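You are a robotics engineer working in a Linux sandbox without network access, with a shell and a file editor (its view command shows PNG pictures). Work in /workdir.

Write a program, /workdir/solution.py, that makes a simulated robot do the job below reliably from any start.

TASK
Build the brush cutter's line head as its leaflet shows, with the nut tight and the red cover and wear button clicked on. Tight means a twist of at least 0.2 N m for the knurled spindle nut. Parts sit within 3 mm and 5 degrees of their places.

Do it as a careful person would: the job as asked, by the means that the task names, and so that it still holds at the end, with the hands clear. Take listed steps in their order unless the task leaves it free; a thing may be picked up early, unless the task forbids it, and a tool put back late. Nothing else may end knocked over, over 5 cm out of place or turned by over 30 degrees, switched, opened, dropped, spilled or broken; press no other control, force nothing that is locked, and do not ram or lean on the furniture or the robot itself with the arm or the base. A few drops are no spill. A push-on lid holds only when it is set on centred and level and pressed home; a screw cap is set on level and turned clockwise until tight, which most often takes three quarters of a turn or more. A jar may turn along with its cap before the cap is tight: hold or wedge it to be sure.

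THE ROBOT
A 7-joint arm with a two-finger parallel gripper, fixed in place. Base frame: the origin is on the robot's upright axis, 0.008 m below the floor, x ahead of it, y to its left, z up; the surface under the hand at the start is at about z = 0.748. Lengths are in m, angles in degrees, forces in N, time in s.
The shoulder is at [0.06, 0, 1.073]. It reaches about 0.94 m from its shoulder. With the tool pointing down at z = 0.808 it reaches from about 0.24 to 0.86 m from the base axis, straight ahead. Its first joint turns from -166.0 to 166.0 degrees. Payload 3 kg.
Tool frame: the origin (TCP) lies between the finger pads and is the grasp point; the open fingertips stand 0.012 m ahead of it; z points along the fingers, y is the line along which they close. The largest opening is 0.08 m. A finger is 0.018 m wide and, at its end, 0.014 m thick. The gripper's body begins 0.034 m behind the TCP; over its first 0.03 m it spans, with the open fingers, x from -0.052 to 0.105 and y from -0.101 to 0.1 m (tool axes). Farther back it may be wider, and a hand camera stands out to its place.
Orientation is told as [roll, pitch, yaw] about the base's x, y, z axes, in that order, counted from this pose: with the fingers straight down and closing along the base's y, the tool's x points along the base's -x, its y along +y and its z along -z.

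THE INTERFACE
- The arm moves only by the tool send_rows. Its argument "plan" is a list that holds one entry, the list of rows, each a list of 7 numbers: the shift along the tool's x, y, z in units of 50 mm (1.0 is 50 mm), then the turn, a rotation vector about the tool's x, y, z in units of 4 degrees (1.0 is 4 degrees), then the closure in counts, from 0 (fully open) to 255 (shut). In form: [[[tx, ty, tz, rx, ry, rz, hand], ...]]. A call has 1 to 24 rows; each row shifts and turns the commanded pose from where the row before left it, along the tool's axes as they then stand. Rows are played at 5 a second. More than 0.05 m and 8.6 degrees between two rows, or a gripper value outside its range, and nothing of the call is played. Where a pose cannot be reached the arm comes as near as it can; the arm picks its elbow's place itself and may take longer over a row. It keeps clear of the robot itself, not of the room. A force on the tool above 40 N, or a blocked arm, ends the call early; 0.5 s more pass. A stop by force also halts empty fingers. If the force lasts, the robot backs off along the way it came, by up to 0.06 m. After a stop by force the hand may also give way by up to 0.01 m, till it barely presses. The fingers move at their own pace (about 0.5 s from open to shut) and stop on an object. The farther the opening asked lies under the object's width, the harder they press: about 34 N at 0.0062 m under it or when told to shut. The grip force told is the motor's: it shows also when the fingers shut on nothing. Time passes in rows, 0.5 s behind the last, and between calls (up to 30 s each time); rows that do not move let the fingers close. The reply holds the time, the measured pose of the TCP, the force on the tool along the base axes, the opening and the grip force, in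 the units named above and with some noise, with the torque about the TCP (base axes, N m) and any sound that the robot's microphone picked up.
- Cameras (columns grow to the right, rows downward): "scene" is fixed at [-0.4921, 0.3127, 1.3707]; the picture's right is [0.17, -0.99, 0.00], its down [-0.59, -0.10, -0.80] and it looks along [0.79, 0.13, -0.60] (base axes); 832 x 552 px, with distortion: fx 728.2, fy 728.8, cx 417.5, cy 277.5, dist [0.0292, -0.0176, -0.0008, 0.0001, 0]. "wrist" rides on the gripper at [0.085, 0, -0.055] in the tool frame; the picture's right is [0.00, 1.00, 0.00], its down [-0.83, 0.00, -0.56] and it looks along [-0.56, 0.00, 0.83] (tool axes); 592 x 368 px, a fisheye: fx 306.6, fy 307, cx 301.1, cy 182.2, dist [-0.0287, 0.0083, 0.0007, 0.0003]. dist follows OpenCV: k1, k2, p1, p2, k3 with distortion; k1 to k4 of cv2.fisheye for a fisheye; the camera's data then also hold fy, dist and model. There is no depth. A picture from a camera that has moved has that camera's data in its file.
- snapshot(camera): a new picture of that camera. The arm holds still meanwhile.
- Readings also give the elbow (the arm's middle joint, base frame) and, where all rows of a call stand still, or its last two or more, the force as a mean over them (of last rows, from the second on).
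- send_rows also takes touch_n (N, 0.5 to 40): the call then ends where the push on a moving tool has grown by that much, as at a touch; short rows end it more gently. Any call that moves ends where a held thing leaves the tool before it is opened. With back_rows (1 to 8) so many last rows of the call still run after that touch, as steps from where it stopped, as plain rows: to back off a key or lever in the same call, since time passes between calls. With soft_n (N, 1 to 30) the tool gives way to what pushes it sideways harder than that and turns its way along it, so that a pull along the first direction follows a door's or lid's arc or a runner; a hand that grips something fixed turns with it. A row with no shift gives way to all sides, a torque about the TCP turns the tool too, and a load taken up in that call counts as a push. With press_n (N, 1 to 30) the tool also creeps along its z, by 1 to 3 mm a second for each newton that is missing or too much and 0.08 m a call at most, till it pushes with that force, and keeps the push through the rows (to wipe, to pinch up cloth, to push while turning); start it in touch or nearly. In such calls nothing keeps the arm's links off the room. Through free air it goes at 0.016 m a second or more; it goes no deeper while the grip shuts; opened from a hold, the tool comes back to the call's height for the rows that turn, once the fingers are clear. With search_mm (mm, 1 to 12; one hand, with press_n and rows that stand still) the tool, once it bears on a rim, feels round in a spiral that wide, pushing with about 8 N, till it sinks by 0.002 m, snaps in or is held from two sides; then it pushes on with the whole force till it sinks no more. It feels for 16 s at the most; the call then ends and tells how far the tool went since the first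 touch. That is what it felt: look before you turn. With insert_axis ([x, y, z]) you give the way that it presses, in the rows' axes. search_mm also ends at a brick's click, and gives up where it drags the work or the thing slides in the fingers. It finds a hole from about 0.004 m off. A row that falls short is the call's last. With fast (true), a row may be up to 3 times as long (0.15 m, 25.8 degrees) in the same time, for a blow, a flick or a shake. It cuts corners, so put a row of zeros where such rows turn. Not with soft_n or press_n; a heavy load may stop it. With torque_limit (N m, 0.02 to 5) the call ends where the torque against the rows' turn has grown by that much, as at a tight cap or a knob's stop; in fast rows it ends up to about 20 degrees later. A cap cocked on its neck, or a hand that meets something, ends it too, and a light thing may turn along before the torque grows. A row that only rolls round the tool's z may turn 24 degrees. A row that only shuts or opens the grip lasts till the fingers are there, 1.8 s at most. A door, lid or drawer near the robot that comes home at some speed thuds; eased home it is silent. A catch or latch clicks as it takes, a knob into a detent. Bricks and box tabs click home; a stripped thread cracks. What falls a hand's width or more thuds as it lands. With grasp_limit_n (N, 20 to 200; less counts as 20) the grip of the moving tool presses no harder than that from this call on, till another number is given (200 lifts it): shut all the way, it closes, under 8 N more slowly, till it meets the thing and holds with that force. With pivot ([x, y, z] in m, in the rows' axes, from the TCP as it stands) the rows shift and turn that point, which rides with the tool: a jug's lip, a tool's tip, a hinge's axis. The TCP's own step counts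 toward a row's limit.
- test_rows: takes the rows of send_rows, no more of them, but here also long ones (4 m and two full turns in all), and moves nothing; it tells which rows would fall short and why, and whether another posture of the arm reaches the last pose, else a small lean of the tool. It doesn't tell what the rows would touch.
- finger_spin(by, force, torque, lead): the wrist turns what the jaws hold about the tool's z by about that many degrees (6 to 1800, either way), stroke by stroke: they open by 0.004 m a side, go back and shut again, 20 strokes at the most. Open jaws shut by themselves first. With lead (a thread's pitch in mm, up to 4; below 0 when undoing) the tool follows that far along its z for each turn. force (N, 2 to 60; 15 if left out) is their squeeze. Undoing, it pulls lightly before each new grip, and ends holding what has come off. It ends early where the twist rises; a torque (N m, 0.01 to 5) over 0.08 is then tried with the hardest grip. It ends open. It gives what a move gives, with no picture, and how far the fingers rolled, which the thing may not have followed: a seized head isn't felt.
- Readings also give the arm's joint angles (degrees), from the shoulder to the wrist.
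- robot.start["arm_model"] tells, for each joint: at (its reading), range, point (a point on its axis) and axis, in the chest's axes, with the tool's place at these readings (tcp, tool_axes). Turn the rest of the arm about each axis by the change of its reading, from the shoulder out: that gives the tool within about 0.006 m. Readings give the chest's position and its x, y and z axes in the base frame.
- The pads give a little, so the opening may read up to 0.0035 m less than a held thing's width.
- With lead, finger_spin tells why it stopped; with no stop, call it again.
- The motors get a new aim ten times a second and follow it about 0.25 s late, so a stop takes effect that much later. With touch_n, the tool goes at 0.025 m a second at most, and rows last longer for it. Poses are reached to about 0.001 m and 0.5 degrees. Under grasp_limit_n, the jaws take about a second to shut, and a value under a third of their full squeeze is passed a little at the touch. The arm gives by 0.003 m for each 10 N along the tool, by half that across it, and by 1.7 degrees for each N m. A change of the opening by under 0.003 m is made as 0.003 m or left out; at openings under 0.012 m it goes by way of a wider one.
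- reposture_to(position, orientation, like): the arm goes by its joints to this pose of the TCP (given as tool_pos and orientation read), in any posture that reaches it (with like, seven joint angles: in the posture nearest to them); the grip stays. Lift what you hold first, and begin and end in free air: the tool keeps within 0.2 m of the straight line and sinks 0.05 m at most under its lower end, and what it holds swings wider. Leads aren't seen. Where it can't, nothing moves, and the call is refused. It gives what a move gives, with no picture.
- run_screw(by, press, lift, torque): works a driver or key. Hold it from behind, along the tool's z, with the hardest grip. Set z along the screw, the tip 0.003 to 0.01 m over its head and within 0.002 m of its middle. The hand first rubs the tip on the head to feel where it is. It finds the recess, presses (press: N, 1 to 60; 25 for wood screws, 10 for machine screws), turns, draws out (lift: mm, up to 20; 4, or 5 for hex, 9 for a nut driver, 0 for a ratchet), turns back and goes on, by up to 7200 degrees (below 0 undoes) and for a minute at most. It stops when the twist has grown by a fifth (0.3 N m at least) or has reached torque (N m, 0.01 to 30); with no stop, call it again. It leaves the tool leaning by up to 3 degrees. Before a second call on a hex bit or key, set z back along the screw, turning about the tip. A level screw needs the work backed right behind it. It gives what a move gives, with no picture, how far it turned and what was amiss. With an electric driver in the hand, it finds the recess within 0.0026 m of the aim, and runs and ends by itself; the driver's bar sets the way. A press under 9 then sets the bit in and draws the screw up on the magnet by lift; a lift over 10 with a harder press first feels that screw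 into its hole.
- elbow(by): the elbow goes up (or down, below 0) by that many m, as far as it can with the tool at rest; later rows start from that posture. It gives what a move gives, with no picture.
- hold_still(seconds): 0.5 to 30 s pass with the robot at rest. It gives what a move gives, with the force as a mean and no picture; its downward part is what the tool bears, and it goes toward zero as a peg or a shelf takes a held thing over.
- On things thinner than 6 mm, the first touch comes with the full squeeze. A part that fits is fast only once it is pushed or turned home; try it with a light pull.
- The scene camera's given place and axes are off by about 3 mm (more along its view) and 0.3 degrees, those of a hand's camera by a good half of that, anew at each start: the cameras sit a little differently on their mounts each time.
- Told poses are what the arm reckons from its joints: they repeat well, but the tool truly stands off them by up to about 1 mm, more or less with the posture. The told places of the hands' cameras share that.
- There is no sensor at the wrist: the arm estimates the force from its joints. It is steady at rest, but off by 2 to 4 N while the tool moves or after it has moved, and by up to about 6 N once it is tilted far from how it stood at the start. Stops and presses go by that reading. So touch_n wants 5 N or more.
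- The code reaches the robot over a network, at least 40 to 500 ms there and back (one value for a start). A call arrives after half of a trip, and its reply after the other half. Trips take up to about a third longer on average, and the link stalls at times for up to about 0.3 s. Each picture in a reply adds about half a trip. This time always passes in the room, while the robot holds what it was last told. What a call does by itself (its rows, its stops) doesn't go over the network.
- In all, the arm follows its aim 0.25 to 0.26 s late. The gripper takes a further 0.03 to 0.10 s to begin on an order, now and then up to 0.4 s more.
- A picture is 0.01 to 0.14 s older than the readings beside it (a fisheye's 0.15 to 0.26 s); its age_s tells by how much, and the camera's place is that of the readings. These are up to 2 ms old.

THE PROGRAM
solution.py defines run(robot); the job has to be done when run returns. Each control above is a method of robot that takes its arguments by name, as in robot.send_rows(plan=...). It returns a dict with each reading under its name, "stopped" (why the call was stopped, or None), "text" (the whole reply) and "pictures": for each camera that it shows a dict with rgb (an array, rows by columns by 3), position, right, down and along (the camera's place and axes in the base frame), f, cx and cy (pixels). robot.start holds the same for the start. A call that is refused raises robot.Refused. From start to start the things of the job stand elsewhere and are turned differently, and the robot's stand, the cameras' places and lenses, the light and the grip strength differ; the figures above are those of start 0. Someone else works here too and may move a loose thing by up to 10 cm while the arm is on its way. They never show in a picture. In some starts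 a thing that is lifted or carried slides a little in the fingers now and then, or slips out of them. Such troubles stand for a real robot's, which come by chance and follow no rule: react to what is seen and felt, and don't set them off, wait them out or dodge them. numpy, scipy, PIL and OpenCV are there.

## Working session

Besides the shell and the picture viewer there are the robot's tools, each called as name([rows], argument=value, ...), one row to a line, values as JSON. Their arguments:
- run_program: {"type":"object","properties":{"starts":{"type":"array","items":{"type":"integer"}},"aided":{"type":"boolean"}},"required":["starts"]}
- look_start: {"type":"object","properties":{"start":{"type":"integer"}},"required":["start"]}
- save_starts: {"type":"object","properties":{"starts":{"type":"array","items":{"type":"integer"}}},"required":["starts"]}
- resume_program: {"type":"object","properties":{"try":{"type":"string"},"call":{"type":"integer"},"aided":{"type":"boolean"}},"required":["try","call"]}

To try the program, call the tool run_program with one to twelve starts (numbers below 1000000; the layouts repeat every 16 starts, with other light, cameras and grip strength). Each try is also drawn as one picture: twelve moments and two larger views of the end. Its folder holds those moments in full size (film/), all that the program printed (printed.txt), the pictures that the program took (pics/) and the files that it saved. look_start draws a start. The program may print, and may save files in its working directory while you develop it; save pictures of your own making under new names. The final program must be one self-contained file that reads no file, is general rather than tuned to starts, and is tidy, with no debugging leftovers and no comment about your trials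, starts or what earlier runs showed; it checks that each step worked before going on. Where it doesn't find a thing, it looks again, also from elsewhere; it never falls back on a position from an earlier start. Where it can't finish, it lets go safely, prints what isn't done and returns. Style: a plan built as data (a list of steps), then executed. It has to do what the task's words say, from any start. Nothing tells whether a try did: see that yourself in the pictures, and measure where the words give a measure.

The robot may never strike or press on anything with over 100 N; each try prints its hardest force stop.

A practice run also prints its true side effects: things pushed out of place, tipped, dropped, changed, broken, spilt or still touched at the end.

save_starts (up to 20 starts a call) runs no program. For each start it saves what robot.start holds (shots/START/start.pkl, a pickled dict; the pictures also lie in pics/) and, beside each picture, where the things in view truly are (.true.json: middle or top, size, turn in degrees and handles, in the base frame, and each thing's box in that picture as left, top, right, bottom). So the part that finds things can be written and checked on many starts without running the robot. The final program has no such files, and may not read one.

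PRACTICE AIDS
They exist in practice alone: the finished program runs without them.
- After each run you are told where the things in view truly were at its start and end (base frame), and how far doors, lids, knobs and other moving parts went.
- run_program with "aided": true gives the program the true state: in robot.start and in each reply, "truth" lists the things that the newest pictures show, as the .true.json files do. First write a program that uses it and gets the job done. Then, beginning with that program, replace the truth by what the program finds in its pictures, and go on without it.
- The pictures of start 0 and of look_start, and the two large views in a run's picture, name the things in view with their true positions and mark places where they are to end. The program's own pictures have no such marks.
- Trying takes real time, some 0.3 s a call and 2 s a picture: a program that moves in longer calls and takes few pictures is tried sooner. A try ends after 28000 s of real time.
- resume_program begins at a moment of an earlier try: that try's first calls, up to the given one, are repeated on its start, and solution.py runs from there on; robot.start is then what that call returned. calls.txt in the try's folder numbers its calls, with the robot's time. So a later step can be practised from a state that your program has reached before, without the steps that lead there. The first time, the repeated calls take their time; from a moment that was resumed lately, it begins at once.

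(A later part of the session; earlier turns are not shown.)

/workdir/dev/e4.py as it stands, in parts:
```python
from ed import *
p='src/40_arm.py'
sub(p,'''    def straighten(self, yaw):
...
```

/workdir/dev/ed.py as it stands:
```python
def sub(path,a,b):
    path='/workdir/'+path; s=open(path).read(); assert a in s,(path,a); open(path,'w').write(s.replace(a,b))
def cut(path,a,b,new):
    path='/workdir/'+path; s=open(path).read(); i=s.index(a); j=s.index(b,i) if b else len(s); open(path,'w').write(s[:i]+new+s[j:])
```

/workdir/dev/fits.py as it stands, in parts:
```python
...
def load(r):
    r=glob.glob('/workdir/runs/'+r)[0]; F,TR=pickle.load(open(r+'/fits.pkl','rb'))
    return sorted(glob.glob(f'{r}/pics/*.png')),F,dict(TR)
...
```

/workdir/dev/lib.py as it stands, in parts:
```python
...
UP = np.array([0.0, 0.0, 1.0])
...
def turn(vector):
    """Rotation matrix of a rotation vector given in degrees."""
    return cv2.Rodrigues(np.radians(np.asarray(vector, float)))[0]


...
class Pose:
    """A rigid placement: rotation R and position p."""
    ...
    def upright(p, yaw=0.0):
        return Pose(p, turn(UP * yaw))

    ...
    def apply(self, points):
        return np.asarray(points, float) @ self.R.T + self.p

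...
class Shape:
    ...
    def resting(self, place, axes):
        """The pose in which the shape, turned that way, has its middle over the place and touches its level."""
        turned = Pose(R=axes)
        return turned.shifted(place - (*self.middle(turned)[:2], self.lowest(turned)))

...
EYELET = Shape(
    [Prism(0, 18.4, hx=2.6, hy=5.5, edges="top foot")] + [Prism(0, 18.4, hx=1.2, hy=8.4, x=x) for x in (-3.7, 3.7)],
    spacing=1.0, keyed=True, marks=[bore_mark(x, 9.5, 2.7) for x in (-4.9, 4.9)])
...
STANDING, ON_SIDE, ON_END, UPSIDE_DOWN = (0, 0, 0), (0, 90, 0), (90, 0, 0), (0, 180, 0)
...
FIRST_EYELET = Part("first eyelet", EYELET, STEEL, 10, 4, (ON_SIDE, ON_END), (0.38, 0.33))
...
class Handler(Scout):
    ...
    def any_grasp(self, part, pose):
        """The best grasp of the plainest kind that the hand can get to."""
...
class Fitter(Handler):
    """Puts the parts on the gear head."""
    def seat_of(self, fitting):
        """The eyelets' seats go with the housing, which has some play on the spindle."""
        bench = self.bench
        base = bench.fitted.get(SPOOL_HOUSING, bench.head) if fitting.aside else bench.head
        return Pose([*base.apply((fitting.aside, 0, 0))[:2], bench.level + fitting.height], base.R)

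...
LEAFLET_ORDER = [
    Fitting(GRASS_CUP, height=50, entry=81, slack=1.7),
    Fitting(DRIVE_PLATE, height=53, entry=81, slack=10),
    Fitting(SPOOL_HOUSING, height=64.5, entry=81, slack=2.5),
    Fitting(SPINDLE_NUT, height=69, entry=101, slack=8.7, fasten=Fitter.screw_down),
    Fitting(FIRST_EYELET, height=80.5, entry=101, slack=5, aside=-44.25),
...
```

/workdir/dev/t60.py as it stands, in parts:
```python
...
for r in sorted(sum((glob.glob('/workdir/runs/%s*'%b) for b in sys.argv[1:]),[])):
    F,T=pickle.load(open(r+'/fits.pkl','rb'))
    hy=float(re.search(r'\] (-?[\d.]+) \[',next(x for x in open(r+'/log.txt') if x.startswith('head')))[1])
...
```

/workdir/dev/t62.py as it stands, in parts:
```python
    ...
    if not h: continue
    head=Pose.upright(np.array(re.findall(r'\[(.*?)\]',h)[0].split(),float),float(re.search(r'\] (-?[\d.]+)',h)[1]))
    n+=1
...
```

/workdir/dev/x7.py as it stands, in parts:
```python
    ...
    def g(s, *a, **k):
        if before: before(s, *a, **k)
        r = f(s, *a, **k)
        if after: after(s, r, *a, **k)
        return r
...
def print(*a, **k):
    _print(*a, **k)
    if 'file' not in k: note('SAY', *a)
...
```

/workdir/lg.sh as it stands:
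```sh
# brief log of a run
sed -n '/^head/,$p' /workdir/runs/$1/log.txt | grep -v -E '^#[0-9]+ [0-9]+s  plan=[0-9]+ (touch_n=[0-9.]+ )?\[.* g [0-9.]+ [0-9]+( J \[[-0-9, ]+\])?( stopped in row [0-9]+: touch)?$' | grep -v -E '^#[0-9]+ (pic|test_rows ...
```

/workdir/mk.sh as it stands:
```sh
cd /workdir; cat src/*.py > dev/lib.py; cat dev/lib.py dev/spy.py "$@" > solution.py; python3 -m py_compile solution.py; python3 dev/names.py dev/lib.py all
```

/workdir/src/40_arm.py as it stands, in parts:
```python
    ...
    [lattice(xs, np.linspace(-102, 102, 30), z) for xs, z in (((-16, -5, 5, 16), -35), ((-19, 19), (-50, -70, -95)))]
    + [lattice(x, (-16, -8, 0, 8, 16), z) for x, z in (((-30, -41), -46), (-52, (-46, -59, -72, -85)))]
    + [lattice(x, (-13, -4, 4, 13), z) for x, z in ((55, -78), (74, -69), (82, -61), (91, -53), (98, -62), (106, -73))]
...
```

run_program(starts=[209647,405025,217932,296269,141867,177764,816857,411553,802131,148710,469641,107], aided=true)

```text
start 209647: the program ran to its end; ended at 749 s after 391 calls; force stops 0; side effects: none; picture: runs/080_start209647/film.png
truly, at the start (base frame, m): grass cup middle [0.563, 0.302, 0.745], turned -138.0 degrees; drive plate middle [0.487, 0.279, 0.745], turned 126.0 degrees; spool housing middle [0.514, 0.468, 0.757], turned -20.0 degrees; line eyelet middle [0.615, 0.169, 0.748], turned 53.0 degrees; line eyelet middle [0.563, 0.605, 0.748], turned -68.0 degrees; bump spring middle [0.799, 0.151, 0.749], turned -29.0 degrees; wound line spool middle [0.764, 0.253, 0.758], turned 44.0 degrees; bump knob middle [0.462, 0.356, 0.753], turned -122.0 degrees; knurled spindle nut middle [0.329, 0.428, 0.75], turned -21.0 degrees; spool cover middle [0.738, 0.057, 0.749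], turned 60.0 degrees; wear button middle [0.593, 0.395, 0.746], turned -72.0 degrees
truly, at the end (base frame, m): spool housing middle [0.654, 0.341, 0.822], turned -47.0 degrees; line eyelet middle [0.684, 0.308, 0.829], turned -47.0 degrees; bump knob middle [0.654, 0.341, 0.849], turned -130.0 degrees; spool cover middle [0.654, 0.341, 0.844], turned 95.0 degrees; wear button middle [0.654, 0.341, 0.865], turned 22.0 degrees; line head leaflet middle [0.827, 0.496, 0.871], turned -39.0 degrees
The line head is built.

start 405025: the program ran to its end; ended at 693 s after 381 calls; force stops 0; side effects: none; picture: runs/080_start405025/film.png
truly, at the start (base frame, m): grass cup middle [0.359, 0.21, 0.736], turned 140.0 degrees; drive plate middle [0.312, 0.525, 0.736], turned 10.0 degrees; spool housing middle [0.448, 0.439, 0.748], turned -27.0 degrees; line eyelet middle [0.38, 0.509, 0.74], turned -26.0 degrees; line eyelet middle [0.474, 0.187, 0.74], turned -139.0 degrees; bump spring middle [0.548, 0.022, 0.741], turned 152.0 degrees; wound line spool middle [0.599, 0.132, 0.749], turned -33.0 degrees; bump knob middle [0.688, 0.033, 0.744], turned 11.0 degrees; knurled spindle nut middle [0.254, 0.298, 0.741], turned 54.0 degrees; spool cover middle [0.775, 0.141, 0.74], turned -144.0 degrees; wear button middle [0.553, 0.407, 0.738], turned -36.0 degrees; base gasket middle [0.723, -0.084, 0.746], turned -42.0 degrees; cylinder head middle [0.82, 0.003, 0.744], turned -42.0 degrees
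truly, at the end (base frame, m): spool housing middle [0.497, 0.279, 0.813], turned -42.0 degrees; line eyelet middle [0.464, 0.309, 0.821], turned 138.0 degrees; bump knob middle [0.497, 0.279, 0.841], turned 39.0 degrees; spool cover middle [0.497, 0.279, 0.835], turned -126.0 degrees; wear button middle [0.497, 0.279, 0.857], turned -38.0 degrees; line head leaflet middle [0.682, 0.486, 0.863], turned -40.0 degrees
The line head is built.

start 217932: the program ran to its end; ended at 682 s after 390 calls; force stops 0; side effects: none; picture: runs/080_start217932/film.png
truly, at the start (base frame, m): grass cup middle [0.642, 0.193, 0.747], turned -175.0 degrees; drive plate middle [0.622, 0.463, 0.747], turned 57.0 degrees; spool housing middle [0.43, 0.491, 0.759], turned -35.0 degrees; line eyelet middle [0.401, 0.356, 0.751], turned 152.0 degrees; line eyelet middle [0.292, 0.382, 0.751], turned -53.0 degrees; bump spring middle [0.559, 0.085, 0.752], turned -128.0 degrees; wound line spool middle [0.49, 0.36, 0.76], turned -67.0 degrees; bump knob middle [0.469, 0.227, 0.755], turned 125.0 degrees; knurled spindle nut middle [0.591, 0.603, 0.752], turned 23.0 degrees; spool cover middle [0.762, 0.112, 0.751], turned 112.0 degrees; wear button middle [0.685, -0.014, 0.749], turned 122.0 degrees
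truly, at the end (base frame, m): spool housing middle [0.613, 0.313, 0.824], turned -47.0 degrees; line eyelet middle [0.644, 0.28, 0.832], turned 132.0 degrees; line eyelet middle [0.584, 0.345, 0.832], turned -47.0 degrees; bump knob middle [0.614, 0.313, 0.852], turned 128.0 degrees; spool cover middle [0.613, 0.313, 0.847], turned 133.0 degrees; wear button middle [0.614, 0.313, 0.868], turned 126.0 degrees; line head leaflet middle [0.85, 0.47, 0.874], turned -46.0 degrees
truly, parts that move: door lever turns from 0 (shut) to 40 (open) degrees: -0 at the start, -0 to -0 on the way, -0 at the end
The line head is built.

start 296269: the program ran to its end; ended at 824 s after 412 calls; force stops 0; side effects: none; picture: runs/080_start296269/film.png
truly, at the start (base frame, m): grass cup middle [0.073, 0.468, 0.749], turned -60.0 degrees; drive plate middle [-0.047, 0.426, 0.748], turned -156.0 degrees; spool housing middle [0.258, 0.442, 0.76], turned 175.0 degrees; line eyelet middle [-0.071, 0.658, 0.752], turned -172.0 degrees; line eyelet middle [-0.005, 0.507, 0.752], turned 16.0 degrees; bump spring middle [0.529, 0.543, 0.753], turned -18.0 degrees; wound line spool middle [0.476, 0.445, 0.762], turned -87.0 degrees; bump knob middle [0.071, 0.633, 0.756], turned 139.0 degrees; knurled spindle nut middle [0.367, 0.505, 0.754], turned 157.0 degrees; spool cover middle [0.395, 0.655, 0.753], turned 70.0 degrees; wear button middle [0.114, 0.544, 0.75], turned -10.0 degrees; line head leaflet middle [0.173, 0.839, 0.875], turned 1.0 degrees
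truly, at the end (base frame, m): spool housing middle [0.227, 0.585, 0.826], turned -180.0 degrees; line eyelet middle [0.183, 0.584, 0.833], turned -179.0 degrees; line eyelet middle [0.271, 0.585, 0.833], turned 0.0 degrees; bump knob middle [0.227, 0.585, 0.853], turned 111.0 degrees; spool cover middle [0.227, 0.585, 0.848], turned 80.0 degrees; wear button middle [0.227, 0.585, 0.869], turned -1.0 degrees; line head leaflet middle [0.173, 0.839, 0.875], turned 1.0 degrees
Trying to fit the drive plate: it slipped out of the fingers.
Trying to fit the second eyelet: it slipped out of the fingers.
The line head is built.

start 141867: the program ran to its end; ended at 2086 s after 921 calls; force stops 0; side effects: none; picture: runs/080_start141867/film.png
truly, at the start (base frame, m): grass cup middle [0.126, 0.637, 0.745], turned -66.0 degrees; drive plate middle [-0.015, 0.721, 0.745], turned -175.0 degrees; spool housing middle [0.093, 0.477, 0.757], turned -26.0 degrees; line eyelet middle [0.239, 0.461, 0.749], turned -93.0 degrees; line eyelet middle [0.044, 0.771, 0.749], turned 128.0 degrees; bump spring middle [0.37, 0.498, 0.75], turned -51.0 degrees; wound line spool middle [0.452, 0.627, 0.758], turned 119.0 degrees; bump knob middle [0.405, 0.39, 0.753], turned -128.0 degrees; knurled spindle nut middle [0.083, 0.38, 0.75], turned 27.0 degrees; spool cover middle [0.525, 0.5, 0.749], turned -173.0 degrees; wear button middle [0.325, 0.409, 0.747], turned 124.0 degrees; base gasket middle [0.668, 0.41, 0.755], turned 0.0 degrees
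truly, at the end (base frame, m): grass cup middle [0.258, 0.529, 0.795], turned -106.0 degrees; spool housing middle [0.258, 0.529, 0.822], turned -1.0 degrees; line eyelet middle [0.214, 0.53, 0.83], turned 179.0 degrees; line eyelet middle [0.02, 0.86, 0.749], turned 129.0 degrees; bump spring middle [0.37, 0.498, 0.75], turned -51.0 degrees; wound line spool middle [0.452, 0.627, 0.758], turned 119.0 degrees; bump knob middle [0.405, 0.39, 0.753], turned -128.0 degrees; knurled spindle nut middle [0.258, 0.529, 0.819], turned 3.0 degrees; spool cover middle [0.525, 0.5, 0.749], turned -173.0 degrees; wear button middle [0.325, 0.409, 0.747], turned 124.0 degrees; base gasket middle [0.668, 0.41, 0.755], turned 0.0 degrees; copper head gasket middle [0.758, 0.41, 0.755], turned 0.0 degrees; cylinder head middle [0.683, 0.54, 0.753], turned 0.0 degrees; cylinder barrel middle [0.788, 0.537, 0.763], turned 0.0 degrees; yellow nut driver middle [0.938, 0.38, 0.754], turned 0.0 degrees
Trying to fit the drive plate: it slipped out of the fingers.
Trying to keep the second eyelet in reach: it is nowhere to be seen.
Trying to keep the second eyelet in reach: it is nowhere to be seen.
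Trying to keep the second eyelet in reach: it is nowhere to be seen.
Trying to fit the second eyelet: it is nowhere to be seen.
Trying to fit the second eyelet: it is nowhere to be seen.
Trying to fit the second eyelet: it is nowhere to be seen.
Trying to fit the second eyelet: it is nowhere to be seen.
Trying to fit the second eyelet: it is nowhere to be seen.
Trying to fit the second eyelet: it is nowhere to be seen.
Trying to fit the second eyelet: it is nowhere to be seen.
Not done: fit the second eyelet, fit the bump spring, fit the line spool, fit the bump knob, fit the spool cover, fit the wear button.

start 177764: the program ran to its end; ended at 896 s after 468 calls; force stops 0; side effects: none; picture: runs/080_start177764/film.png
truly, at the start (base frame, m): grass cup middle [0.487, 0.174, 0.741], turned -179.0 degrees; drive plate middle [0.279, 0.356, 0.741], turned -85.0 degrees; spool housing middle [0.412, 0.446, 0.753], turned -104.0 degrees; line eyelet middle [0.527, 0.474, 0.744], turned -59.0 degrees; line eyelet middle [0.471, 0.551, 0.744], turned 159.0 degrees; bump spring middle [0.426, 0.293, 0.745], turned 97.0 degrees; wound line spool middle [0.613, 0.164, 0.754], turned 66.0 degrees; bump knob middle [0.737, 0.279, 0.749], turned -157.0 degrees; knurled spindle nut middle [0.437, 0.602, 0.746], turned 138.0 degrees; spool cover middle [0.83, 0.17, 0.745], turned -158.0 degrees; wear button middle [0.505, 0.273, 0.742], turned 122.0 degrees
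truly, at the end (base frame, m): spool housing middle [0.564, 0.314, 0.818], turned 141.0 degrees; line eyelet middle [0.53, 0.342, 0.825], turned -39.0 degrees; line eyelet middle [0.598, 0.286, 0.825], turned 141.0 degrees; bump knob middle [0.565, 0.314, 0.846], turned -85.0 degrees; spool cover middle [0.564, 0.314, 0.84], turned -138.0 degrees; wear button middle [0.565, 0.314, 0.861], turned 112.0 degrees; line head leaflet middle [0.784, 0.479, 0.867], turned -42.0 degrees
truly, parts that move: door lever turns from 0 (shut) to 40 (open) degrees: -0 at the start, -0 to -0 on the way, -0 at the end
Trying to fit the bump knob: it slipped out of the fingers.
The line head is built.

start 816857: the program ran to its end; ended at 741 s after 416 calls; force stops 0; side effects: none; picture: runs/080_start816857/film.png
truly, at the start (base frame, m): grass cup middle [0.393, 0.398, 0.752], turned -129.0 degrees; drive plate middle [0.092, 0.62, 0.752], turned -52.0 degrees; spool housing middle [0.091, 0.477, 0.764], turned -35.0 degrees; line eyelet middle [-0.008, 0.409, 0.755], turned -35.0 degrees; line eyelet middle [0.115, 0.765, 0.755], turned 153.0 degrees; bump spring middle [0.202, 0.464, 0.756], turned -48.0 degrees; wound line spool middle [0.431, 0.525, 0.765], turned 154.0 degrees; bump knob middle [0.267, 0.466, 0.76], turned -81.0 degrees; knurled spindle nut middle [0.192, 0.533, 0.757], turned 87.0 degrees; spool cover middle [0.57, 0.571, 0.756], turned 168.0 degrees; wear button middle [0.492, 0.415, 0.753], turned 62.0 degrees
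truly, at the end (base frame, m): spool housing middle [0.295, 0.578, 0.829], turned -2.0 degrees; line eyelet middle [0.251, 0.58, 0.836], turned -2.0 degrees; line eyelet middle [0.339, 0.576, 0.836], turned 178.0 degrees; bump knob middle [0.295, 0.579, 0.856], turned -85.0 degrees; spool cover middle [0.295, 0.578, 0.851], turned -163.0 degrees; wear button middle [0.295, 0.579, 0.872], turned 89.0 degrees; line head leaflet middle [0.389, 0.817, 0.878], turned -6.0 degrees
Trying to fit the spool housing: it slipped out of the fingers.
Trying to fit the spool cover: it slipped out of the fingers.
The line head is built.

start 411553: the program ran to its end; ended at 887 s after 523 calls; force stops 0; side effects: none; picture: runs/080_start411553/film.png
truly, at the start (base frame, m): grass cup middle [0.359, 0.21, 0.745], turned 140.0 degrees; drive plate middle [0.312, 0.525, 0.744], turned 10.0 degrees; spool housing middle [0.448, 0.438, 0.756], turned -27.0 degrees; line eyelet middle [0.38, 0.509, 0.748], turned -26.0 degrees; line eyelet middle [0.474, 0.187, 0.748], turned -139.0 degrees; bump spring middle [0.548, 0.022, 0.749], turned 152.0 degrees; wound line spool middle [0.599, 0.132, 0.758], turned -33.0 degrees; bump knob middle [0.688, 0.032, 0.752], turned 11.0 degrees; knurled spindle nut middle [0.254, 0.298, 0.75], turned 54.0 degrees; spool cover middle [0.775, 0.141, 0.749], turned -144.0 degrees; wear button middle [0.553, 0.407, 0.746], turned -36.0 degrees; base gasket middle [0.723, -0.084, 0.754], turned -42.0 degrees; cylinder head middle [0.82, 0.003, 0.752], turned -42.0 degrees
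truly, at the end (base frame, m): spool housing middle [0.497, 0.279, 0.822], turned -42.0 degrees; line eyelet middle [0.465, 0.308, 0.829], turned 138.0 degrees; bump knob middle [0.498, 0.279, 0.849], turned 62.0 degrees; spool cover middle [0.497, 0.279, 0.844], turned -126.0 degrees; wear button middle [0.498, 0.279, 0.865], turned -38.0 degrees; line head leaflet middle [0.682, 0.485, 0.871], turned -40.0 degrees
Trying to fit the bump spring: it slipped out of the fingers.
Trying to fit the line spool: it does not go down on its seat.
Trying to fit the bump knob: it slipped out of the fingers.
The line head is built.

start 802131: the program ran to its end; ended at 849 s after 448 calls; force stops 0; side effects: none; picture: runs/080_start802131/film.png
truly, at the start (base frame, m): grass cup middle [0.448, 0.4, 0.739], turned 44.0 degrees; drive plate middle [0.387, 0.232, 0.739], turned 156.0 degrees; spool housing middle [0.278, 0.398, 0.751], turned -118.0 degrees; line eyelet middle [0.639, 0.415, 0.743], turned -159.0 degrees; line eyelet middle [0.482, 0.707, 0.743], turned 128.0 degrees; bump spring middle [0.645, 0.325, 0.744], turned -160.0 degrees; wound line spool middle [0.485, 0.261, 0.752], turned -108.0 degrees; bump knob middle [0.571, 0.105, 0.747], turned -52.0 degrees; knurled spindle nut middle [0.409, 0.577, 0.744], turned -12.0 degrees; spool cover middle [0.77, 0.16, 0.743], turned -34.0 degrees; wear button middle [0.658, 0.255, 0.741], turned 159.0 degrees; line head leaflet middle [0.744, 0.503, 0.866], turned -44.0 degrees
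truly, at the end (base frame, m): spool housing middle [0.515, 0.344, 0.816], turned 140.0 degrees; line eyelet middle [0.482, 0.372, 0.824], turned -41.0 degrees; line eyelet middle [0.549, 0.316, 0.824], turned 139.0 degrees; bump knob middle [0.516, 0.344, 0.844], turned -36.0 degrees; spool cover middle [0.515, 0.344, 0.838], turned 7.0 degrees; wear button middle [0.516, 0.344, 0.859], turned 179.0 degrees; line head leaflet middle [0.744, 0.503, 0.866], turned -44.0 degrees
truly, parts that move: door lever turns from 0 (shut) to 40 (open) degrees: -0 at the start, -0 to -0 on the way, -0 at the end
Trying to fit the bump knob: it slipped out of the fingers.
The line head is built.

start 148710: the program ran to its end; ended at 743 s after 408 calls; force stops 0; side effects: none; picture: runs/080_start148710/film.png
truly, at the start (base frame, m): grass cup middle [0.455, 0.18, 0.744], turned -143.0 degrees; drive plate middle [0.416, 0.334, 0.744], turned -23.0 degrees; spool housing middle [0.481, 0.438, 0.756], turned -162.0 degrees; line eyelet middle [0.752, 0.313, 0.747], turned -114.0 degrees; line eyelet middle [0.312, 0.395, 0.747], turned -73.0 degrees; bump spring middle [0.524, 0.145, 0.748], turned 103.0 degrees; wound line spool middle [0.747, 0.166, 0.757], turned 137.0 degrees; bump knob middle [0.568, 0.094, 0.752], turned -38.0 degrees; knurled spindle nut middle [0.568, 0.376, 0.749], turned -171.0 degrees; spool cover middle [0.78, 0.024, 0.748], turned -149.0 degrees; wear button middle [0.498, 0.261, 0.745], turned -36.0 degrees
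truly, at the end (base frame, m): spool housing middle [0.602, 0.265, 0.821], turned 131.0 degrees; line eyelet middle [0.631, 0.231, 0.828], turned -50.0 degrees; line eyelet middle [0.573, 0.299, 0.828], turned -49.0 degrees; bump knob middle [0.603, 0.265, 0.849], turned -14.0 degrees; spool cover middle [0.602, 0.265, 0.843], turned -119.0 degrees; wear button middle [0.603, 0.265, 0.864], turned -46.0 degrees; line head leaflet middle [0.797, 0.476, 0.871], turned -55.0 degrees
The line head is built.

start 469641: the program ran to its end; ended at 1246 s after 602 calls; force stops 0; side effects: none; picture: runs/080_start469641/film.png
truly, at the start (base frame, m): grass cup middle [0.393, 0.398, 0.738], turned -129.0 degrees; drive plate middle [0.092, 0.62, 0.738], turned -52.0 degrees; spool housing middle [0.091, 0.477, 0.75], turned -35.0 degrees; line eyelet middle [-0.008, 0.409, 0.741], turned -35.0 degrees; line eyelet middle [0.115, 0.765, 0.741], turned 153.0 degrees; bump spring middle [0.202, 0.464, 0.742], turned -48.0 degrees; wound line spool middle [0.431, 0.525, 0.751], turned 154.0 degrees; bump knob middle [0.267, 0.466, 0.746], turned -81.0 degrees; knurled spindle nut middle [0.192, 0.533, 0.743], turned 87.0 degrees; spool cover middle [0.57, 0.571, 0.742], turned 168.0 degrees; wear button middle [0.492, 0.415, 0.739], turned 62.0 degrees; line head leaflet middle [0.389, 0.817, 0.864], turned -6.0 degrees
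truly, at the end (base frame, m): spool housing middle [0.295, 0.578, 0.815], turned -6.0 degrees; line eyelet middle [0.251, 0.583, 0.822], turned -6.0 degrees; line eyelet middle [0.338, 0.574, 0.822], turned 174.0 degrees; bump spring middle [0.295, 0.577, 0.827], turned 9.0 degrees; wound line spool middle [0.373, 0.568, 0.755], turned -151.0 degrees; bump knob middle [0.267, 0.466, 0.746], turned -81.0 degrees; knurled spindle nut middle [0.295, 0.578, 0.812], turned 91.0 degrees; wear button middle [0.492, 0.415, 0.739], turned 62.0 degrees; line head leaflet middle [0.389, 0.817, 0.864], turned -6.0 degrees; cylinder head middle [0.72, 0.562, 0.746], turned -3.0 degrees; base gasket middle [0.697, 0.433, 0.748], turned -3.0 degrees; copper head gasket middle [0.787, 0.428, 0.747], turned -3.0 degrees
Trying to fit the bump spring: it slipped out of the fingers.
Trying to fit the line spool: it slipped out of the fingers.
Trying to fit the line spool: it slipped out of the fingers.
Trying to fit the line spool: the fingers did not get round it.
Trying to fit the line spool: the fingers did not get round it.
Trying to fit the line spool: the fingers did not get round it.
Trying to fit the line spool: the fingers did not get round it.
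Trying to fit the line spool: the fingers did not get round it.
Not done: fit the line spool, fit the bump knob, fit the spool cover, fit the wear button.

start 107: the program ran to its end; ended at 771 s after 402 calls; force stops 0; side effects: none; picture: runs/080_start107/film.png
truly, at the start (base frame, m): grass cup middle [0.126, 0.637, 0.737], turned -66.0 degrees; drive plate middle [-0.015, 0.721, 0.737], turned -175.0 degrees; spool housing middle [0.093, 0.477, 0.749], turned -26.0 degrees; line eyelet middle [0.239, 0.461, 0.74], turned -93.0 degrees; line eyelet middle [0.044, 0.771, 0.74], turned 128.0 degrees; bump spring middle [0.37, 0.498, 0.741], turned -51.0 degrees; wound line spool middle [0.452, 0.627, 0.75], turned 119.0 degrees; bump knob middle [0.405, 0.39, 0.745], turned -128.0 degrees; knurled spindle nut middle [0.083, 0.38, 0.742], turned 27.0 degrees; spool cover middle [0.525, 0.5, 0.741], turned -173.0 degrees; wear button middle [0.325, 0.409, 0.738], turned 124.0 degrees; base gasket middle [0.668, 0.41, 0.747], turned 0.0 degrees; cylinder head middle [0.683, 0.54, 0.745], turned 0.0 degrees; copper head gasket middle [0.758, 0.41, 0.746], turned 0.0 degrees
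truly, at the end (base frame, m): spool housing middle [0.258, 0.529, 0.814], turned 0.0 degrees; line eyelet middle [0.214, 0.53, 0.821], turned 180.0 degrees; bump knob middle [0.258, 0.53, 0.842], turned -102.0 degrees; spool cover middle [0.258, 0.529, 0.836], turned -153.0 degrees; wear button middle [0.258, 0.53, 0.857], turned 124.0 degrees; line head leaflet middle [0.295, 0.808, 0.864], turned -2.0 degrees
The line head is built.
```

```bash
cd /workdir && python3 dev/sum.py 080; sh lg.sh 080_start469641 | sed -n '/TAKE line spool/,$p' | cut -c1-200 | sed 's/ J \[[-0-9, ]*\]//' | head -60; cd dev; python3 - <<'E'
from util import *
import re,os
P=[]
seen=set()
for r in sorted(glob.glob('/workdir/runs/0[3-8]*'))[::-1]:
    s=int(r.split('start')[1])%16
    if s in seen or not os.path.exists(r+'/fits.pkl'): continue
    h=next((x for x in open(r+'/log.txt') if x.startswith('head [')),None)
    if not h: continue
    head=Pose.upright(np.array(re.findall(r'\[(.*?)\]',h)[0].split(),float),float(re.search(r'\] (-?[\d.]+)',h)[1]))
    L=[np.array(l[l.index('[')+1:l.index(']')].split(),float) for l in open(r+'/log.txt') if l.startswith('TAKE')]
    if len(L)<11: continue
    seen.add(s); L=np.array(L); print(s,L.min(0)[:2],L.max(0)[:2],np.linalg.norm((head.apply(L)-(60,0,0))[:,:2],axis=1).max().round(),end=' | ')
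E
```

```text
107: cup pla eye/l12 eye/l30 hou nut T0.36 eye p3 eye spr p2 spo kno cov but
141867: cup pla !it slipped out of the! S U:pla[-273. 190. 6.] tilt 0 pic 43 U:eye[-240. 330. 10.] tilt 0 pic 43 pla eye/l12 S !it is nowhere to be se! S !it is nowhere to be se! S !it is nowhere to be se! hou nut T0.24 eye p7 S !it is nowhere to be se! S !it is nowhere to be se! S !it is nowhere to be se! S !it is nowhere to be se! S !it is nowhere to be se! S !it is nowhere to be se! S !it is nowhere to be se!
148710: cup pla eye hou nut T0.48 p2 eye p9 eye spr slid1.3 p4 spo kno slid2.1 cov but
177764: cup pla but/l12 hou nut T0.42 p2 eye eye spr p3 spo kno !it slipped out of the! S U:kno[74. 4. 18.] tilt 167 pic 70 kno/t99/l-30 S U:kno[74. 4. 18.] tilt 167 pic 76 kno/t180/l-48 kno/t99/l-48 S U:kno[146. -69. 22.] tilt 99 pic 84 kno/t99/l-48 kno kno cov but
209647: cup pla but/l12 hou nut T0.32 eye p2 eye p3 spr spo kno cov slid4.0 but
217932: cup p3 pla slid1.2 nut/l12 hou nut T0.38 eye eye p2 spr spo kno cov slid3.5 but
296269: cup pla !it slipped out of the! S U:pla[-39. -65. 6.] tilt 0 pic 33 pla slid3.3 hou nut T0.47 eye eye !it slipped out of the! S U:eye[ -60. -108. 10.] tilt 0 pic 62 eye spr spo kno cov but
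405025: cup pla p2 eye hou slid2.1 nut T0.33 eye eye spr spo kno cov but
411553: cup pla eye hou nut T0.33 eye eye spr !it slipped out of the! S U:spr[ 209. -156. 11.] tilt 0 pic 60 spr p2 spo !it does not go down on! p40 spo kno !it slipped out of the! S U:kno[307. -69. 14.] tilt 0 pic 80 kno cov but
469641: cup pla p16 hou nut T0.39 eye slid1.8 p3 eye p3 spr !it slipped out of the! S U:spr[-104. -89. 11.] tilt 90 pic 60 spr/t90 spr/t90/l33 S U:spr[-127. -109. 11.] tilt 90 pic 68 spr/t90 spr/t90/l33 spr/t90/l33 spr spo !it slipped out of the! S U:spo[ 83. -20. 32.] tilt 90 pic 85 spo/t90/l-48 !it slipped out of the! S U:spo[78. -4. 23.] tilt 9 pic 118 spo !the fingers did not ge! spo/l-12 !the fingers did not ge! spo !the fingers did not ge! spo/l-22 !the fingers did not ge! spo/l-38 !the fingers did not ge!
802131: cup pla eye eye/l12 spo hou nut T0.43 eye p6 eye slid2.6 spr spo kno !it slipped out of the! S U:kno[ 79. -106. 15.] tilt 0 pic 74 kno cov but
816857: cup pla hou !it slipped out of the! S U:hou[-184. 31. 19.] tilt 0 pic 38 hou slid3.8 nut T0.40 eye p2 eye spr spo kno cov !it slipped out of the! S U:cov[145. 2. 11.] tilt 0 pic 82 cov but
TAKE line spool [139. -44.  -0.] tilt 0 lean 0 twist -25 w 36 cost 2
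  bias 82 0.63 [-0.2   0.39  0.19  0.    0.08 -0.  ] true [ 0.8 -0.1 -0.6] 0
#412 804s  plan=9 [323.1, 570.6, 894.0] [-0.1, 0.0, 66.5] F [-0.5, -1.6, -0.2] Tz -0.17 g 0.0 28 stopped in row 6: the held thing left the tool; the commanded pose is 
SAY Trying to fit the line spool: it slipped out of the fingers.
SEARCH line spool
  UNKNOWN wound line spool [ 83. -20.  32.] tilt 90 pic 85
EXAMINE line spool 87 [ 83. -20.  32.] 0.60 tilt 90
TAKE line spool [ 64. -20.  32.] tilt 90 lean -48 twist -61 w 64 cost 54
  bias 89 0.57 [-0.67  0.11  1.09  0.    0.25 -0.  ] true [-0.4  0.3 -0.7] 90
#434 847s  plan=5 [375.4, 553.9, 813.3] [-0.1, 48.0, -5.0] F [-0.7, -1.2, 3.6] Tz -0.3 g 0.0 26 stopped in row 5: the held thing left the tool; the commanded pose is now
SAY Trying to fit the line spool: it slipped out of the fingers.
EXAMINE line spool 97 [80. -2. 19.] 0.43 tilt 0
EXAMINE line spool 99 [406.   9.  19.] 0.15 tilt 180
EXAMINE line spool 101 [-359.  -34.   19.] 0.06 tilt 90
EXAMINE wear button 103 [ 202. -153.    7.] 0.76 tilt 0
EXAMINE line spool 111 [80. -2. 19.] 0.44 tilt 0
EXAMINE line spool 113 [407.   9.  19.] 0.14 tilt 180
EXAMINE line spool 115 [-360.  -96.   19.] -0.08 tilt 0
SEARCH line spool
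  UNKNOWN wound line spool [78. -4. 23.] tilt 9 pic 118
EXAMINE line spool 120 [79. -6. 19.] 0.46 tilt 0
EXAMINE line spool 122 [ 208. -149.   32.] 0.09 tilt 90
TAKE line spool [79. -2.  0.] tilt 0 lean 0 twist -41 w 36 cost 53
SAY Trying to fit the line spool: the fingers did not get round it.
TAKE line spool [79. -4.  0.] tilt 0 lean -12 twist -91 w 36 cost 26
SAY Trying to fit the line spool: the fingers did not get round it.
EXAMINE line spool 132 [80. -3. 19.] 0.46 tilt 0
EXAMINE line spool 134 [407.   9.  19.] 0.17 tilt 180
EXAMINE line spool 136 [-359.  -25.   19.] -0.01 tilt 0
EXAMINE wear button 138 [ 207. -150.    7.] 0.78 tilt 0
TAKE line spool [79. -3.  0.] tilt 0 lean 0 twist -41 w 36 cost 113
SAY Trying to fit the line spool: the fingers did not get round it.
TAKE line spool [80. -5.  0.] tilt 0 lean -22 twist -61 w 36 cost 28
SAY Trying to fit the line spool: the fingers did not get round it.
EXAMINE line spool 148 [81. -2. 19.] 0.46 tilt 0
EXAMINE line spool 150 [407.   9.  19.] 0.16 tilt 180
EXAMINE line spool 152 [-359.  -96.   19.] -0.05 tilt 0
#590 1215s reposture_to position=[0.21805287105938254, 0.3890887257718811, 1.0883949059270992] orientation=[-0.0011387799199793721, 0.002065531528430776, 67.89008795746136] like=[67.89794142447464, -2
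UNWIND [65.8, -23.0, 2.0, 140.0, 0.7, 62.9, -0.6]
EXAMINE wear button 154 [ 207. -150.    7.] 0.76 tilt 0
TAKE line spool [80. -3.  0.] tilt 0 lean -38 twist -81 w 36 cost 47
SAY Trying to fit the line spool: the fingers did not get round it.
SAY Not done: fit the line spool, fit the bump knob, fit the spool cover, fit the wear button.
9 [-291. -188.] [275. 175.] 767.0 | 3 [-262. -170.] [312. 251.] 822.0 | 1 [-302. -157.] [307. 132.] 727.0 | 13 [-298. -162.] [303.  71.] 735.0 | 12 [-269. -195.] [288. 181.] 803.0 | 15 [-285. -180.] [265. 112.] 786.0 | 4 [-282. -160.] [296. 138.] 787.0 | 6 [-286. -168.] [298. 144.] 758.0 | 11 [-272. -150.] [267. 241.] 771.0 | 14 [-232. -214.] [294.  85.] 835.0 | 0 [-286. -135.] [306. 222.] 752.0 | 5 [-270. -154.] [276. 176.] 719.0 | 7 [-279. -162.] [281. 113.] 768.0 | 2 [-277. -200.] [293. 117.] 808.0 | 8 [-297. -175.] [221. 141.] 717.0 | 10 [-317. -186.] [316. 108.] 718.0 | 
```

View /workdir/runs/080_start469641/film.png

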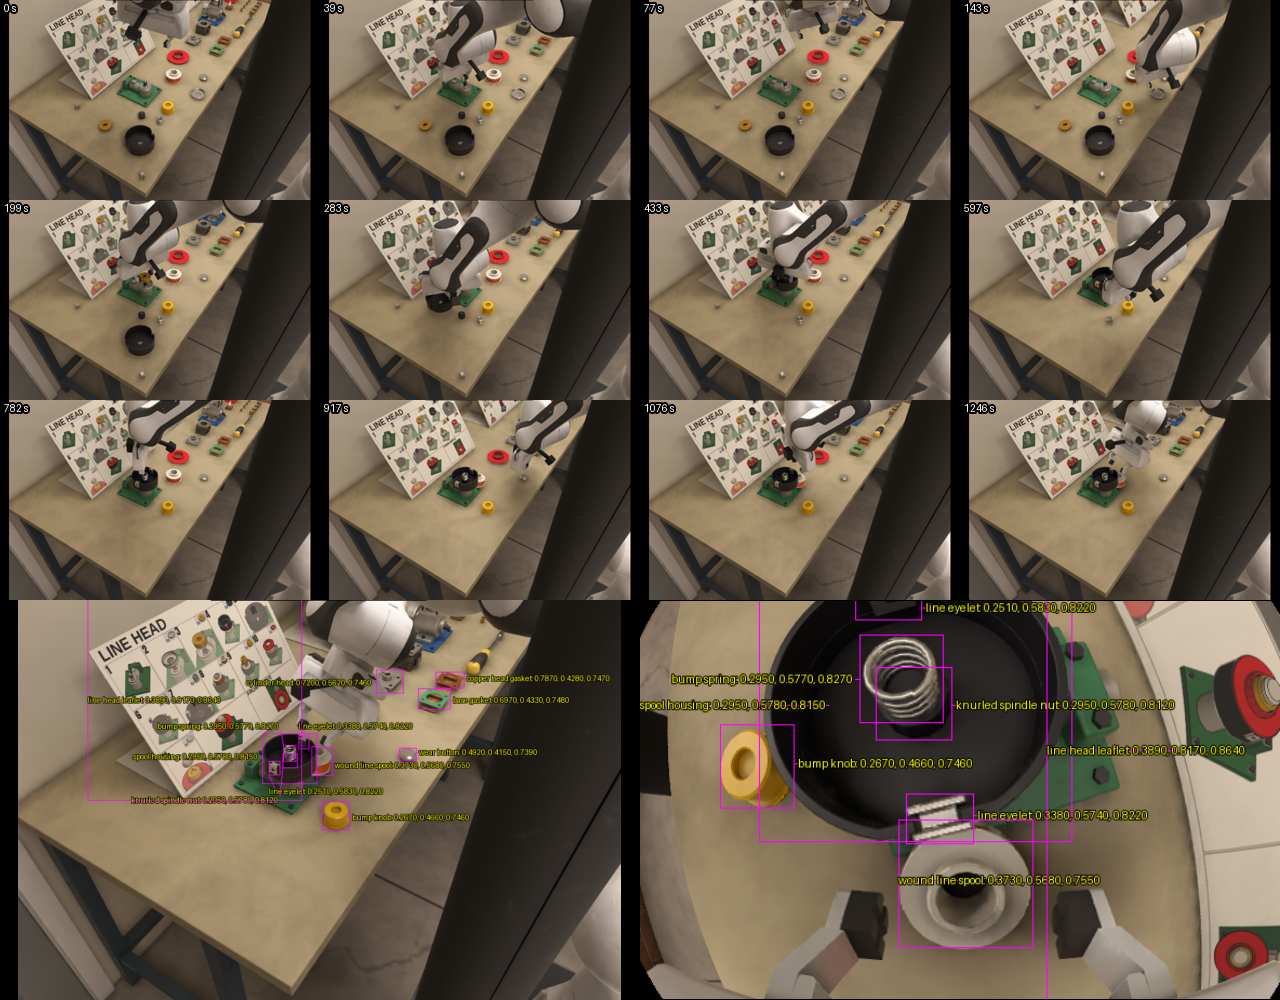

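```bash
cd /workdir && cat src/10_shapes.py | sed -n 52,90p; sh lg.sh 068_start469641 | sed -n '/eyelet: it slipped/,$p' | cut -c1-160 | head -24; grep -A6 "TAKE line spool \[79" runs/080_start469641/log.txt | cut -c1-170 | sed 's/ J \[[-0-9, ]*\]//'; sh lg.sh 080_start177764 | sed -n '/knob: it slipped/,/TAKE spool cover/p' | cut -c1-150; cat dev/t47.py | head -30
```

```text
            feet = feet[(np.abs(feet) <= (self.hx, self.hy)).all(axis=1)]
        heights = np.arange(self.z0 + 1, self.z1 - 0.9, spacing)
        return np.array([(x + self.x, y + self.y, z) for x, y in feet for z in heights]).reshape(-1, 3)


class Shape:
    """A solid made of prisms, with the edges that a camera can see on it. Tipped over, it may look like another."""

    def __init__(self, prisms, spacing=2.0, keyed=False, marks=(), when_tipped=None):
        self.prisms, self.spacing, self.keyed, self.when_tipped = prisms, spacing, keyed, when_tipped or self
        rims = [p.outline(z, spacing) for p in prisms for z, word in ((p.z0, "foot"), (p.z1, "top")) if word in p.edges]
        points, tangents = (np.vstack(column) for column in zip(*rims))
        keep = self.on_crease(points, tangents)
        self.points, self.tangents = (np.vstack(column) for column in zip((points[keep], tangents[keep]), *marks))
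        self.rims = np.vstack([p.outline(z, spacing)[0] for p in prisms if not p.cut for z in (p.z0, p.z1)])
        self.bounds = np.array([self.rims.min(axis=0), self.rims.max(axis=0)])
        self.height = self.bounds[1, 2]
        self.radius = float(np.linalg.norm(self.rims[:, :2], axis=1).max())

    def middle(self, pose):
        return pose.apply(UP * self.height / 2)

    def lowest(self, pose):
        return float(pose.apply(self.rims)[:, 2].min())

    def resting(self, place, axes):
        """The pose in which the shape, turned that way, has its middle over the place and touches its level."""
        turned = Pose(R=axes)
        return turned.shifted(place - (*self.middle(turned)[:2], self.lowest(turned)))

    def holds(self, q):
        inside = np.zeros(q.shape[:-1], bool)
        for prism in self.prisms:
            inside = inside & ~prism.holds(q) if prism.cut else inside | prism.holds(q)
        return inside

    def filled_around(self, points, tangents):
        """How many of twelve probes round each edge point lie in the solid."""
        first = np.cross(tangents, (0.0, 0.001, 1.0))
SAY Trying to fit the first eyelet: it slipped out of the fingers.
INSPECT first eyelet 0.18 [-2.76  0.57  9.79] 14.4 true (array([ -7.7,  -4.6, -72.4]), 0)
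SEARCH first eyelet
  UNKNOWN line eyelet [-52.  -4.  17.] tilt 0 pic 77
EXAMINE first eyelet 85 [ 347. -238.    8.] -0.22 tilt 0
EXAMINE first eyelet 87 [  57. -227.    8.] -0.08 tilt 0
EXAMINE first eyelet 89 [398.  25.   5.] 0.04 tilt 90
EXAMINE first eyelet 91 [ 190. -232.    8.] -0.07 tilt 0
EXAMINE first eyelet 93 [ 377. -110.    5.] -0.08 tilt 90
EXAMINE first eyelet 95 [387.  -9.   5.] 0.19 tilt 90
SAY Trying to fit the first eyelet: it is nowhere to be seen.
EXAMINE wear button 103 [ 207. -150.    7.] 0.74 tilt 0
EXAMINE bump spring 105 [ -85. -119.   10.] 0.53 tilt 0
EXAMINE first eyelet 107 [-190.  175.    9.] 0.55 tilt 0
EXAMINE second eyelet 109 [ 346. -237.    9.] -0.27 tilt 0
EXAMINE second eyelet 111 [  52. -228.    9.] -0.09 tilt 90
EXAMINE second eyelet 119 [ 347. -238.    9.] -0.21 tilt 0
EXAMINE second eyelet 121 [  49. -228.    9.] -0.09 tilt 90
EXAMINE second eyelet 123 [ 191. -230.    9.] -0.22 tilt 0
INSPECT first eyelet 0.17 [-2.4   0.52 11.2 ] 9.6 true (array([ -7.7,  -4.6, -72.4]), 0)
SEARCH first eyelet
  UNKNOWN line eyelet [-52.  -4.  17.] tilt 0 pic 128
  UNKNOWN line eyelet [-191.  175.    9.] tilt 0 pic 128
EXAMINE first eyelet 130 [-190.  175.    9.] 0.55 tilt 0
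TAKE line spool [79. -2.  0.] tilt 0 lean 0 twist -41 w 36 cost 53
#506 1015s  plan=12 [373.3, 571.2, 828.1] [-0.2, 0.1, 20.2] F [-0.9, -1.6, -0.3] Tz -0.13 g 51.0 0
#507 pic 123
#508 1016s  plan=2 [373.8, 570.1, 828.0] [-0.2, 0.1, 20.2] F [-1.6, -1.3, -0.6] Tz -0.11 g 51.0 0
#509 1021s  plan=19 touch_n=8 [374.1, 570.1, 782.9] [-0.1, 0.6, 20.4] F [-2.4, -2.1, 1.9] Tz -0.2 g 51.0 0 stopped in row 18: touch
SAY Trying to fit the line spool: the fingers did not get round it.
#510 1022s  plan=2 [373.9, 569.9, 783.3] [0.0, 0.3, 20.0] F [-1.0, -2.3, 2.2] Tz -0.17 g 51.0 0
--
TAKE line spool [79. -4.  0.] tilt 0 lean -12 twist -91 w 36 cost 26
#514 1032s  plan=10 [374.3, 569.8, 829.6] [-0.1, 12.1, -30.1] F [-1.0, -0.3, 1.0] Tz -0.2 g 51.0 0
#515 pic 124
#516 1033s  plan=2 [373.9, 570.8, 829.6] [-0.1, 12.1, -30.0] F [-1.0, -0.2, 1.0] Tz -0.13 g 51.0 0
#517 1038s  plan=19 touch_n=8 [374.8, 570.4, 778.9] [-0.2, 12.1, -30.0] F [-0.3, -0.6, 3.1] Tz -0.16 g 51.0 0 stopped in row 19: touch
SAY Trying to fit the line spool: the fingers did not get round it.
#518 1039s  plan=2 [374.8, 570.5, 779.0] [-0.1, 12.1, -30.0] F [-0.4, -0.4, 2.6] Tz -0.17 g 51.0 0
--
TAKE line spool [79. -3.  0.] tilt 0 lean 0 twist -41 w 36 cost 113
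#550 1117s  plan=12 [372.9, 570.7, 827.7] [-0.1, -0.3, 20.1] F [-2.0, -1.6, 0.0] Tz -0.19 g 51.0 0
#551 pic 139
#552 1119s  plan=2 [374.3, 568.5, 828.0] [-0.1, 0.2, 20.1] F [-1.6, -0.9, 0.3] Tz -0.16 g 51.0 0
#553 1123s  plan=19 touch_n=8 [373.9, 568.8, 782.1] [0.0, 0.9, 20.4] F [-0.8, 0.0, 1.9] Tz -0.03 g 51.0 0 stopped in row 19: touch
SAY Trying to fit the line spool: the fingers did not get round it.
#554 1124s  plan=2 [373.7, 568.3, 782.4] [0.2, 0.6, 20.0] F [-0.8, -1.1, 3.3] Tz -0.11 g 51.0 0
SAY Trying to fit the bump knob: it slipped out of the fingers.
SEARCH bump knob
  UNKNOWN bump knob [74.  4. 18.] tilt 167 pic 70
EXAMINE bump knob 72 [77.  5. 14.] 0.56 tilt 99
TAKE bump knob [86. -0. 25.] tilt 99 lean -30 twist -77 w 50 cost 70
SEARCH bump knob
  UNKNOWN bump knob [74.  4. 18.] tilt 167 pic 76
EXAMINE bump knob 78 [71.  8. 14.] 0.66 tilt 180
TAKE bump knob [78.  5. 28.] tilt 180 lean -48 twist -66 w 50 cost 63
  bias 80 0.76 [ 1.    0.12 -2.13 -0.    0.01 -0.  ] true [ 4.6 -0.6 -1.3] 167
TAKE bump knob [153. -72.  25.] tilt 99 lean -48 twist 3 w 50 cost 48
SEARCH bump knob
  UNKNOWN bump knob [146. -69.  22.] tilt 99 pic 84
EXAMINE bump knob 86 [147. -69.  23.] 0.69 tilt 99
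TAKE bump knob [139. -81.  25.] tilt 99 lean -48 twist -0 w 50 cost 48
  bias 88 0.82 [-0.42 -0.38  0.45  0.   -0.01 -0.  ] true [-0.5 -0.1  0.5] 99
TAKE bump knob [160. -60.  -0.] tilt 0 lean 0 twist 1 w 42 cost 0
TAKE bump knob [162. -54.  -0.] tilt 0 lean 0 twist 0 w 42 cost 0
  bias 91 0.68 [-0.71 -0.05  0.39 -0.    0.22  0.  ] true [-0.2 -0.  -0.3] 0
  slip 92 0.69 [ 0.22  0.2  -0.02 -0.   -0.02  0.  ] true [0.2 0.6 0.6] 0
  over 0.2 [0.51 0.96]
INSPECT bump knob 0.77 [0.66 0.64 0.18] 0.0 true (array([-0.1,  0.4,  0.3]), 0)
TAKE spool cover [296.  58.   0.] tilt 0 lean 0 twist -2 w 53 cost 0
from util import *
F,T=pickle.load(open('../runs/068_start78629/fits.pkl','rb'))
H=Pose.upright((560.83,251.87,731.2),-46)
for f in F:
    if f['shape']=='EYELET' and f['views'][0][0] in (28,29,40,41): 
        p=Pose(f['p'],f['R']); print(f['who'],[v[0] for v in f['views']],H.local(EYELET.middle(p)).round(),round(p.tilt),round(f['score'],2))
```

```bash
cd /workdir/dev && python3 - <<'E'
from ed import *
sub('src/40_arm.py','(((-30, -41), -46), (-52,','(((-24, -30, -36, -41, -47), -46), (-52,')
E
cd ..; sh mk.sh dev/x7.py; cd dev; cat > t63.py <<'E'
from util import *
class R:
    start=pickle.load(open('/workdir/shots/9/start.pkl','rb'))
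    def test_rows(s,plan): return {'text':''}
f=Fitter(R()); b=f.bench
for run in ('080_start469641','080_start177764'):
    F,_=pickle.load(open(f'/workdir/runs/{run}/fits.pkl','rb'))
    h=[x for x in F if x['shape']=='GEAR_HEAD'][-1]; l=[x for x in F if x['shape']=='LEAFLET'][-1]
    b.head=Pose(h['p'],h['R']); b.leaflet=Pose(l['p'],l['R']); b.fitted={}
    for x in LEAFLET_ORDER[:4]: b.fitted[x.part]=f.seat_of(x)
    for xy in ((-52,-4),(-42,10),(45,-10),(0,-36),(-60,0)):
        o=[]
        for lie,yaw in ((STANDING,0),(STANDING,60),(ON_SIDE,20),(ON_SIDE,100)):
            pose=EYELET.resting(b.head.apply((*xy,6*(abs(xy[0])<56))),turn(UP*yaw)@turn(lie)); b.loose={FIRST_EYELET:pose}
            try: g=f.any_grasp(FIRST_EYELET,pose); o.append((g.lean,round(g.cost),round(g.aside)))
            except Trouble: o.append(None)
        print(xy,o,flush=True)
E
time python3 t63.py
```

```text
unused local seat in press_home
(-52, -4) [None, None, None, None]
(-42, 10) [None, None, None, None]
(45, -10) [None, None, None, None]
(0, -36) [None, None, None, None]
(-60, 0) [(-22, 109, 15), (-22, 171, 15), (-38, 139, 14), (-38, 120, 15)]
(-52, -4) [None, None, None, None]
(-42, 10) [None, None, None, None]
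Still running in the background as job /tmp/bash_jobs.1000/15e70564cb1b (pid 18413).
```

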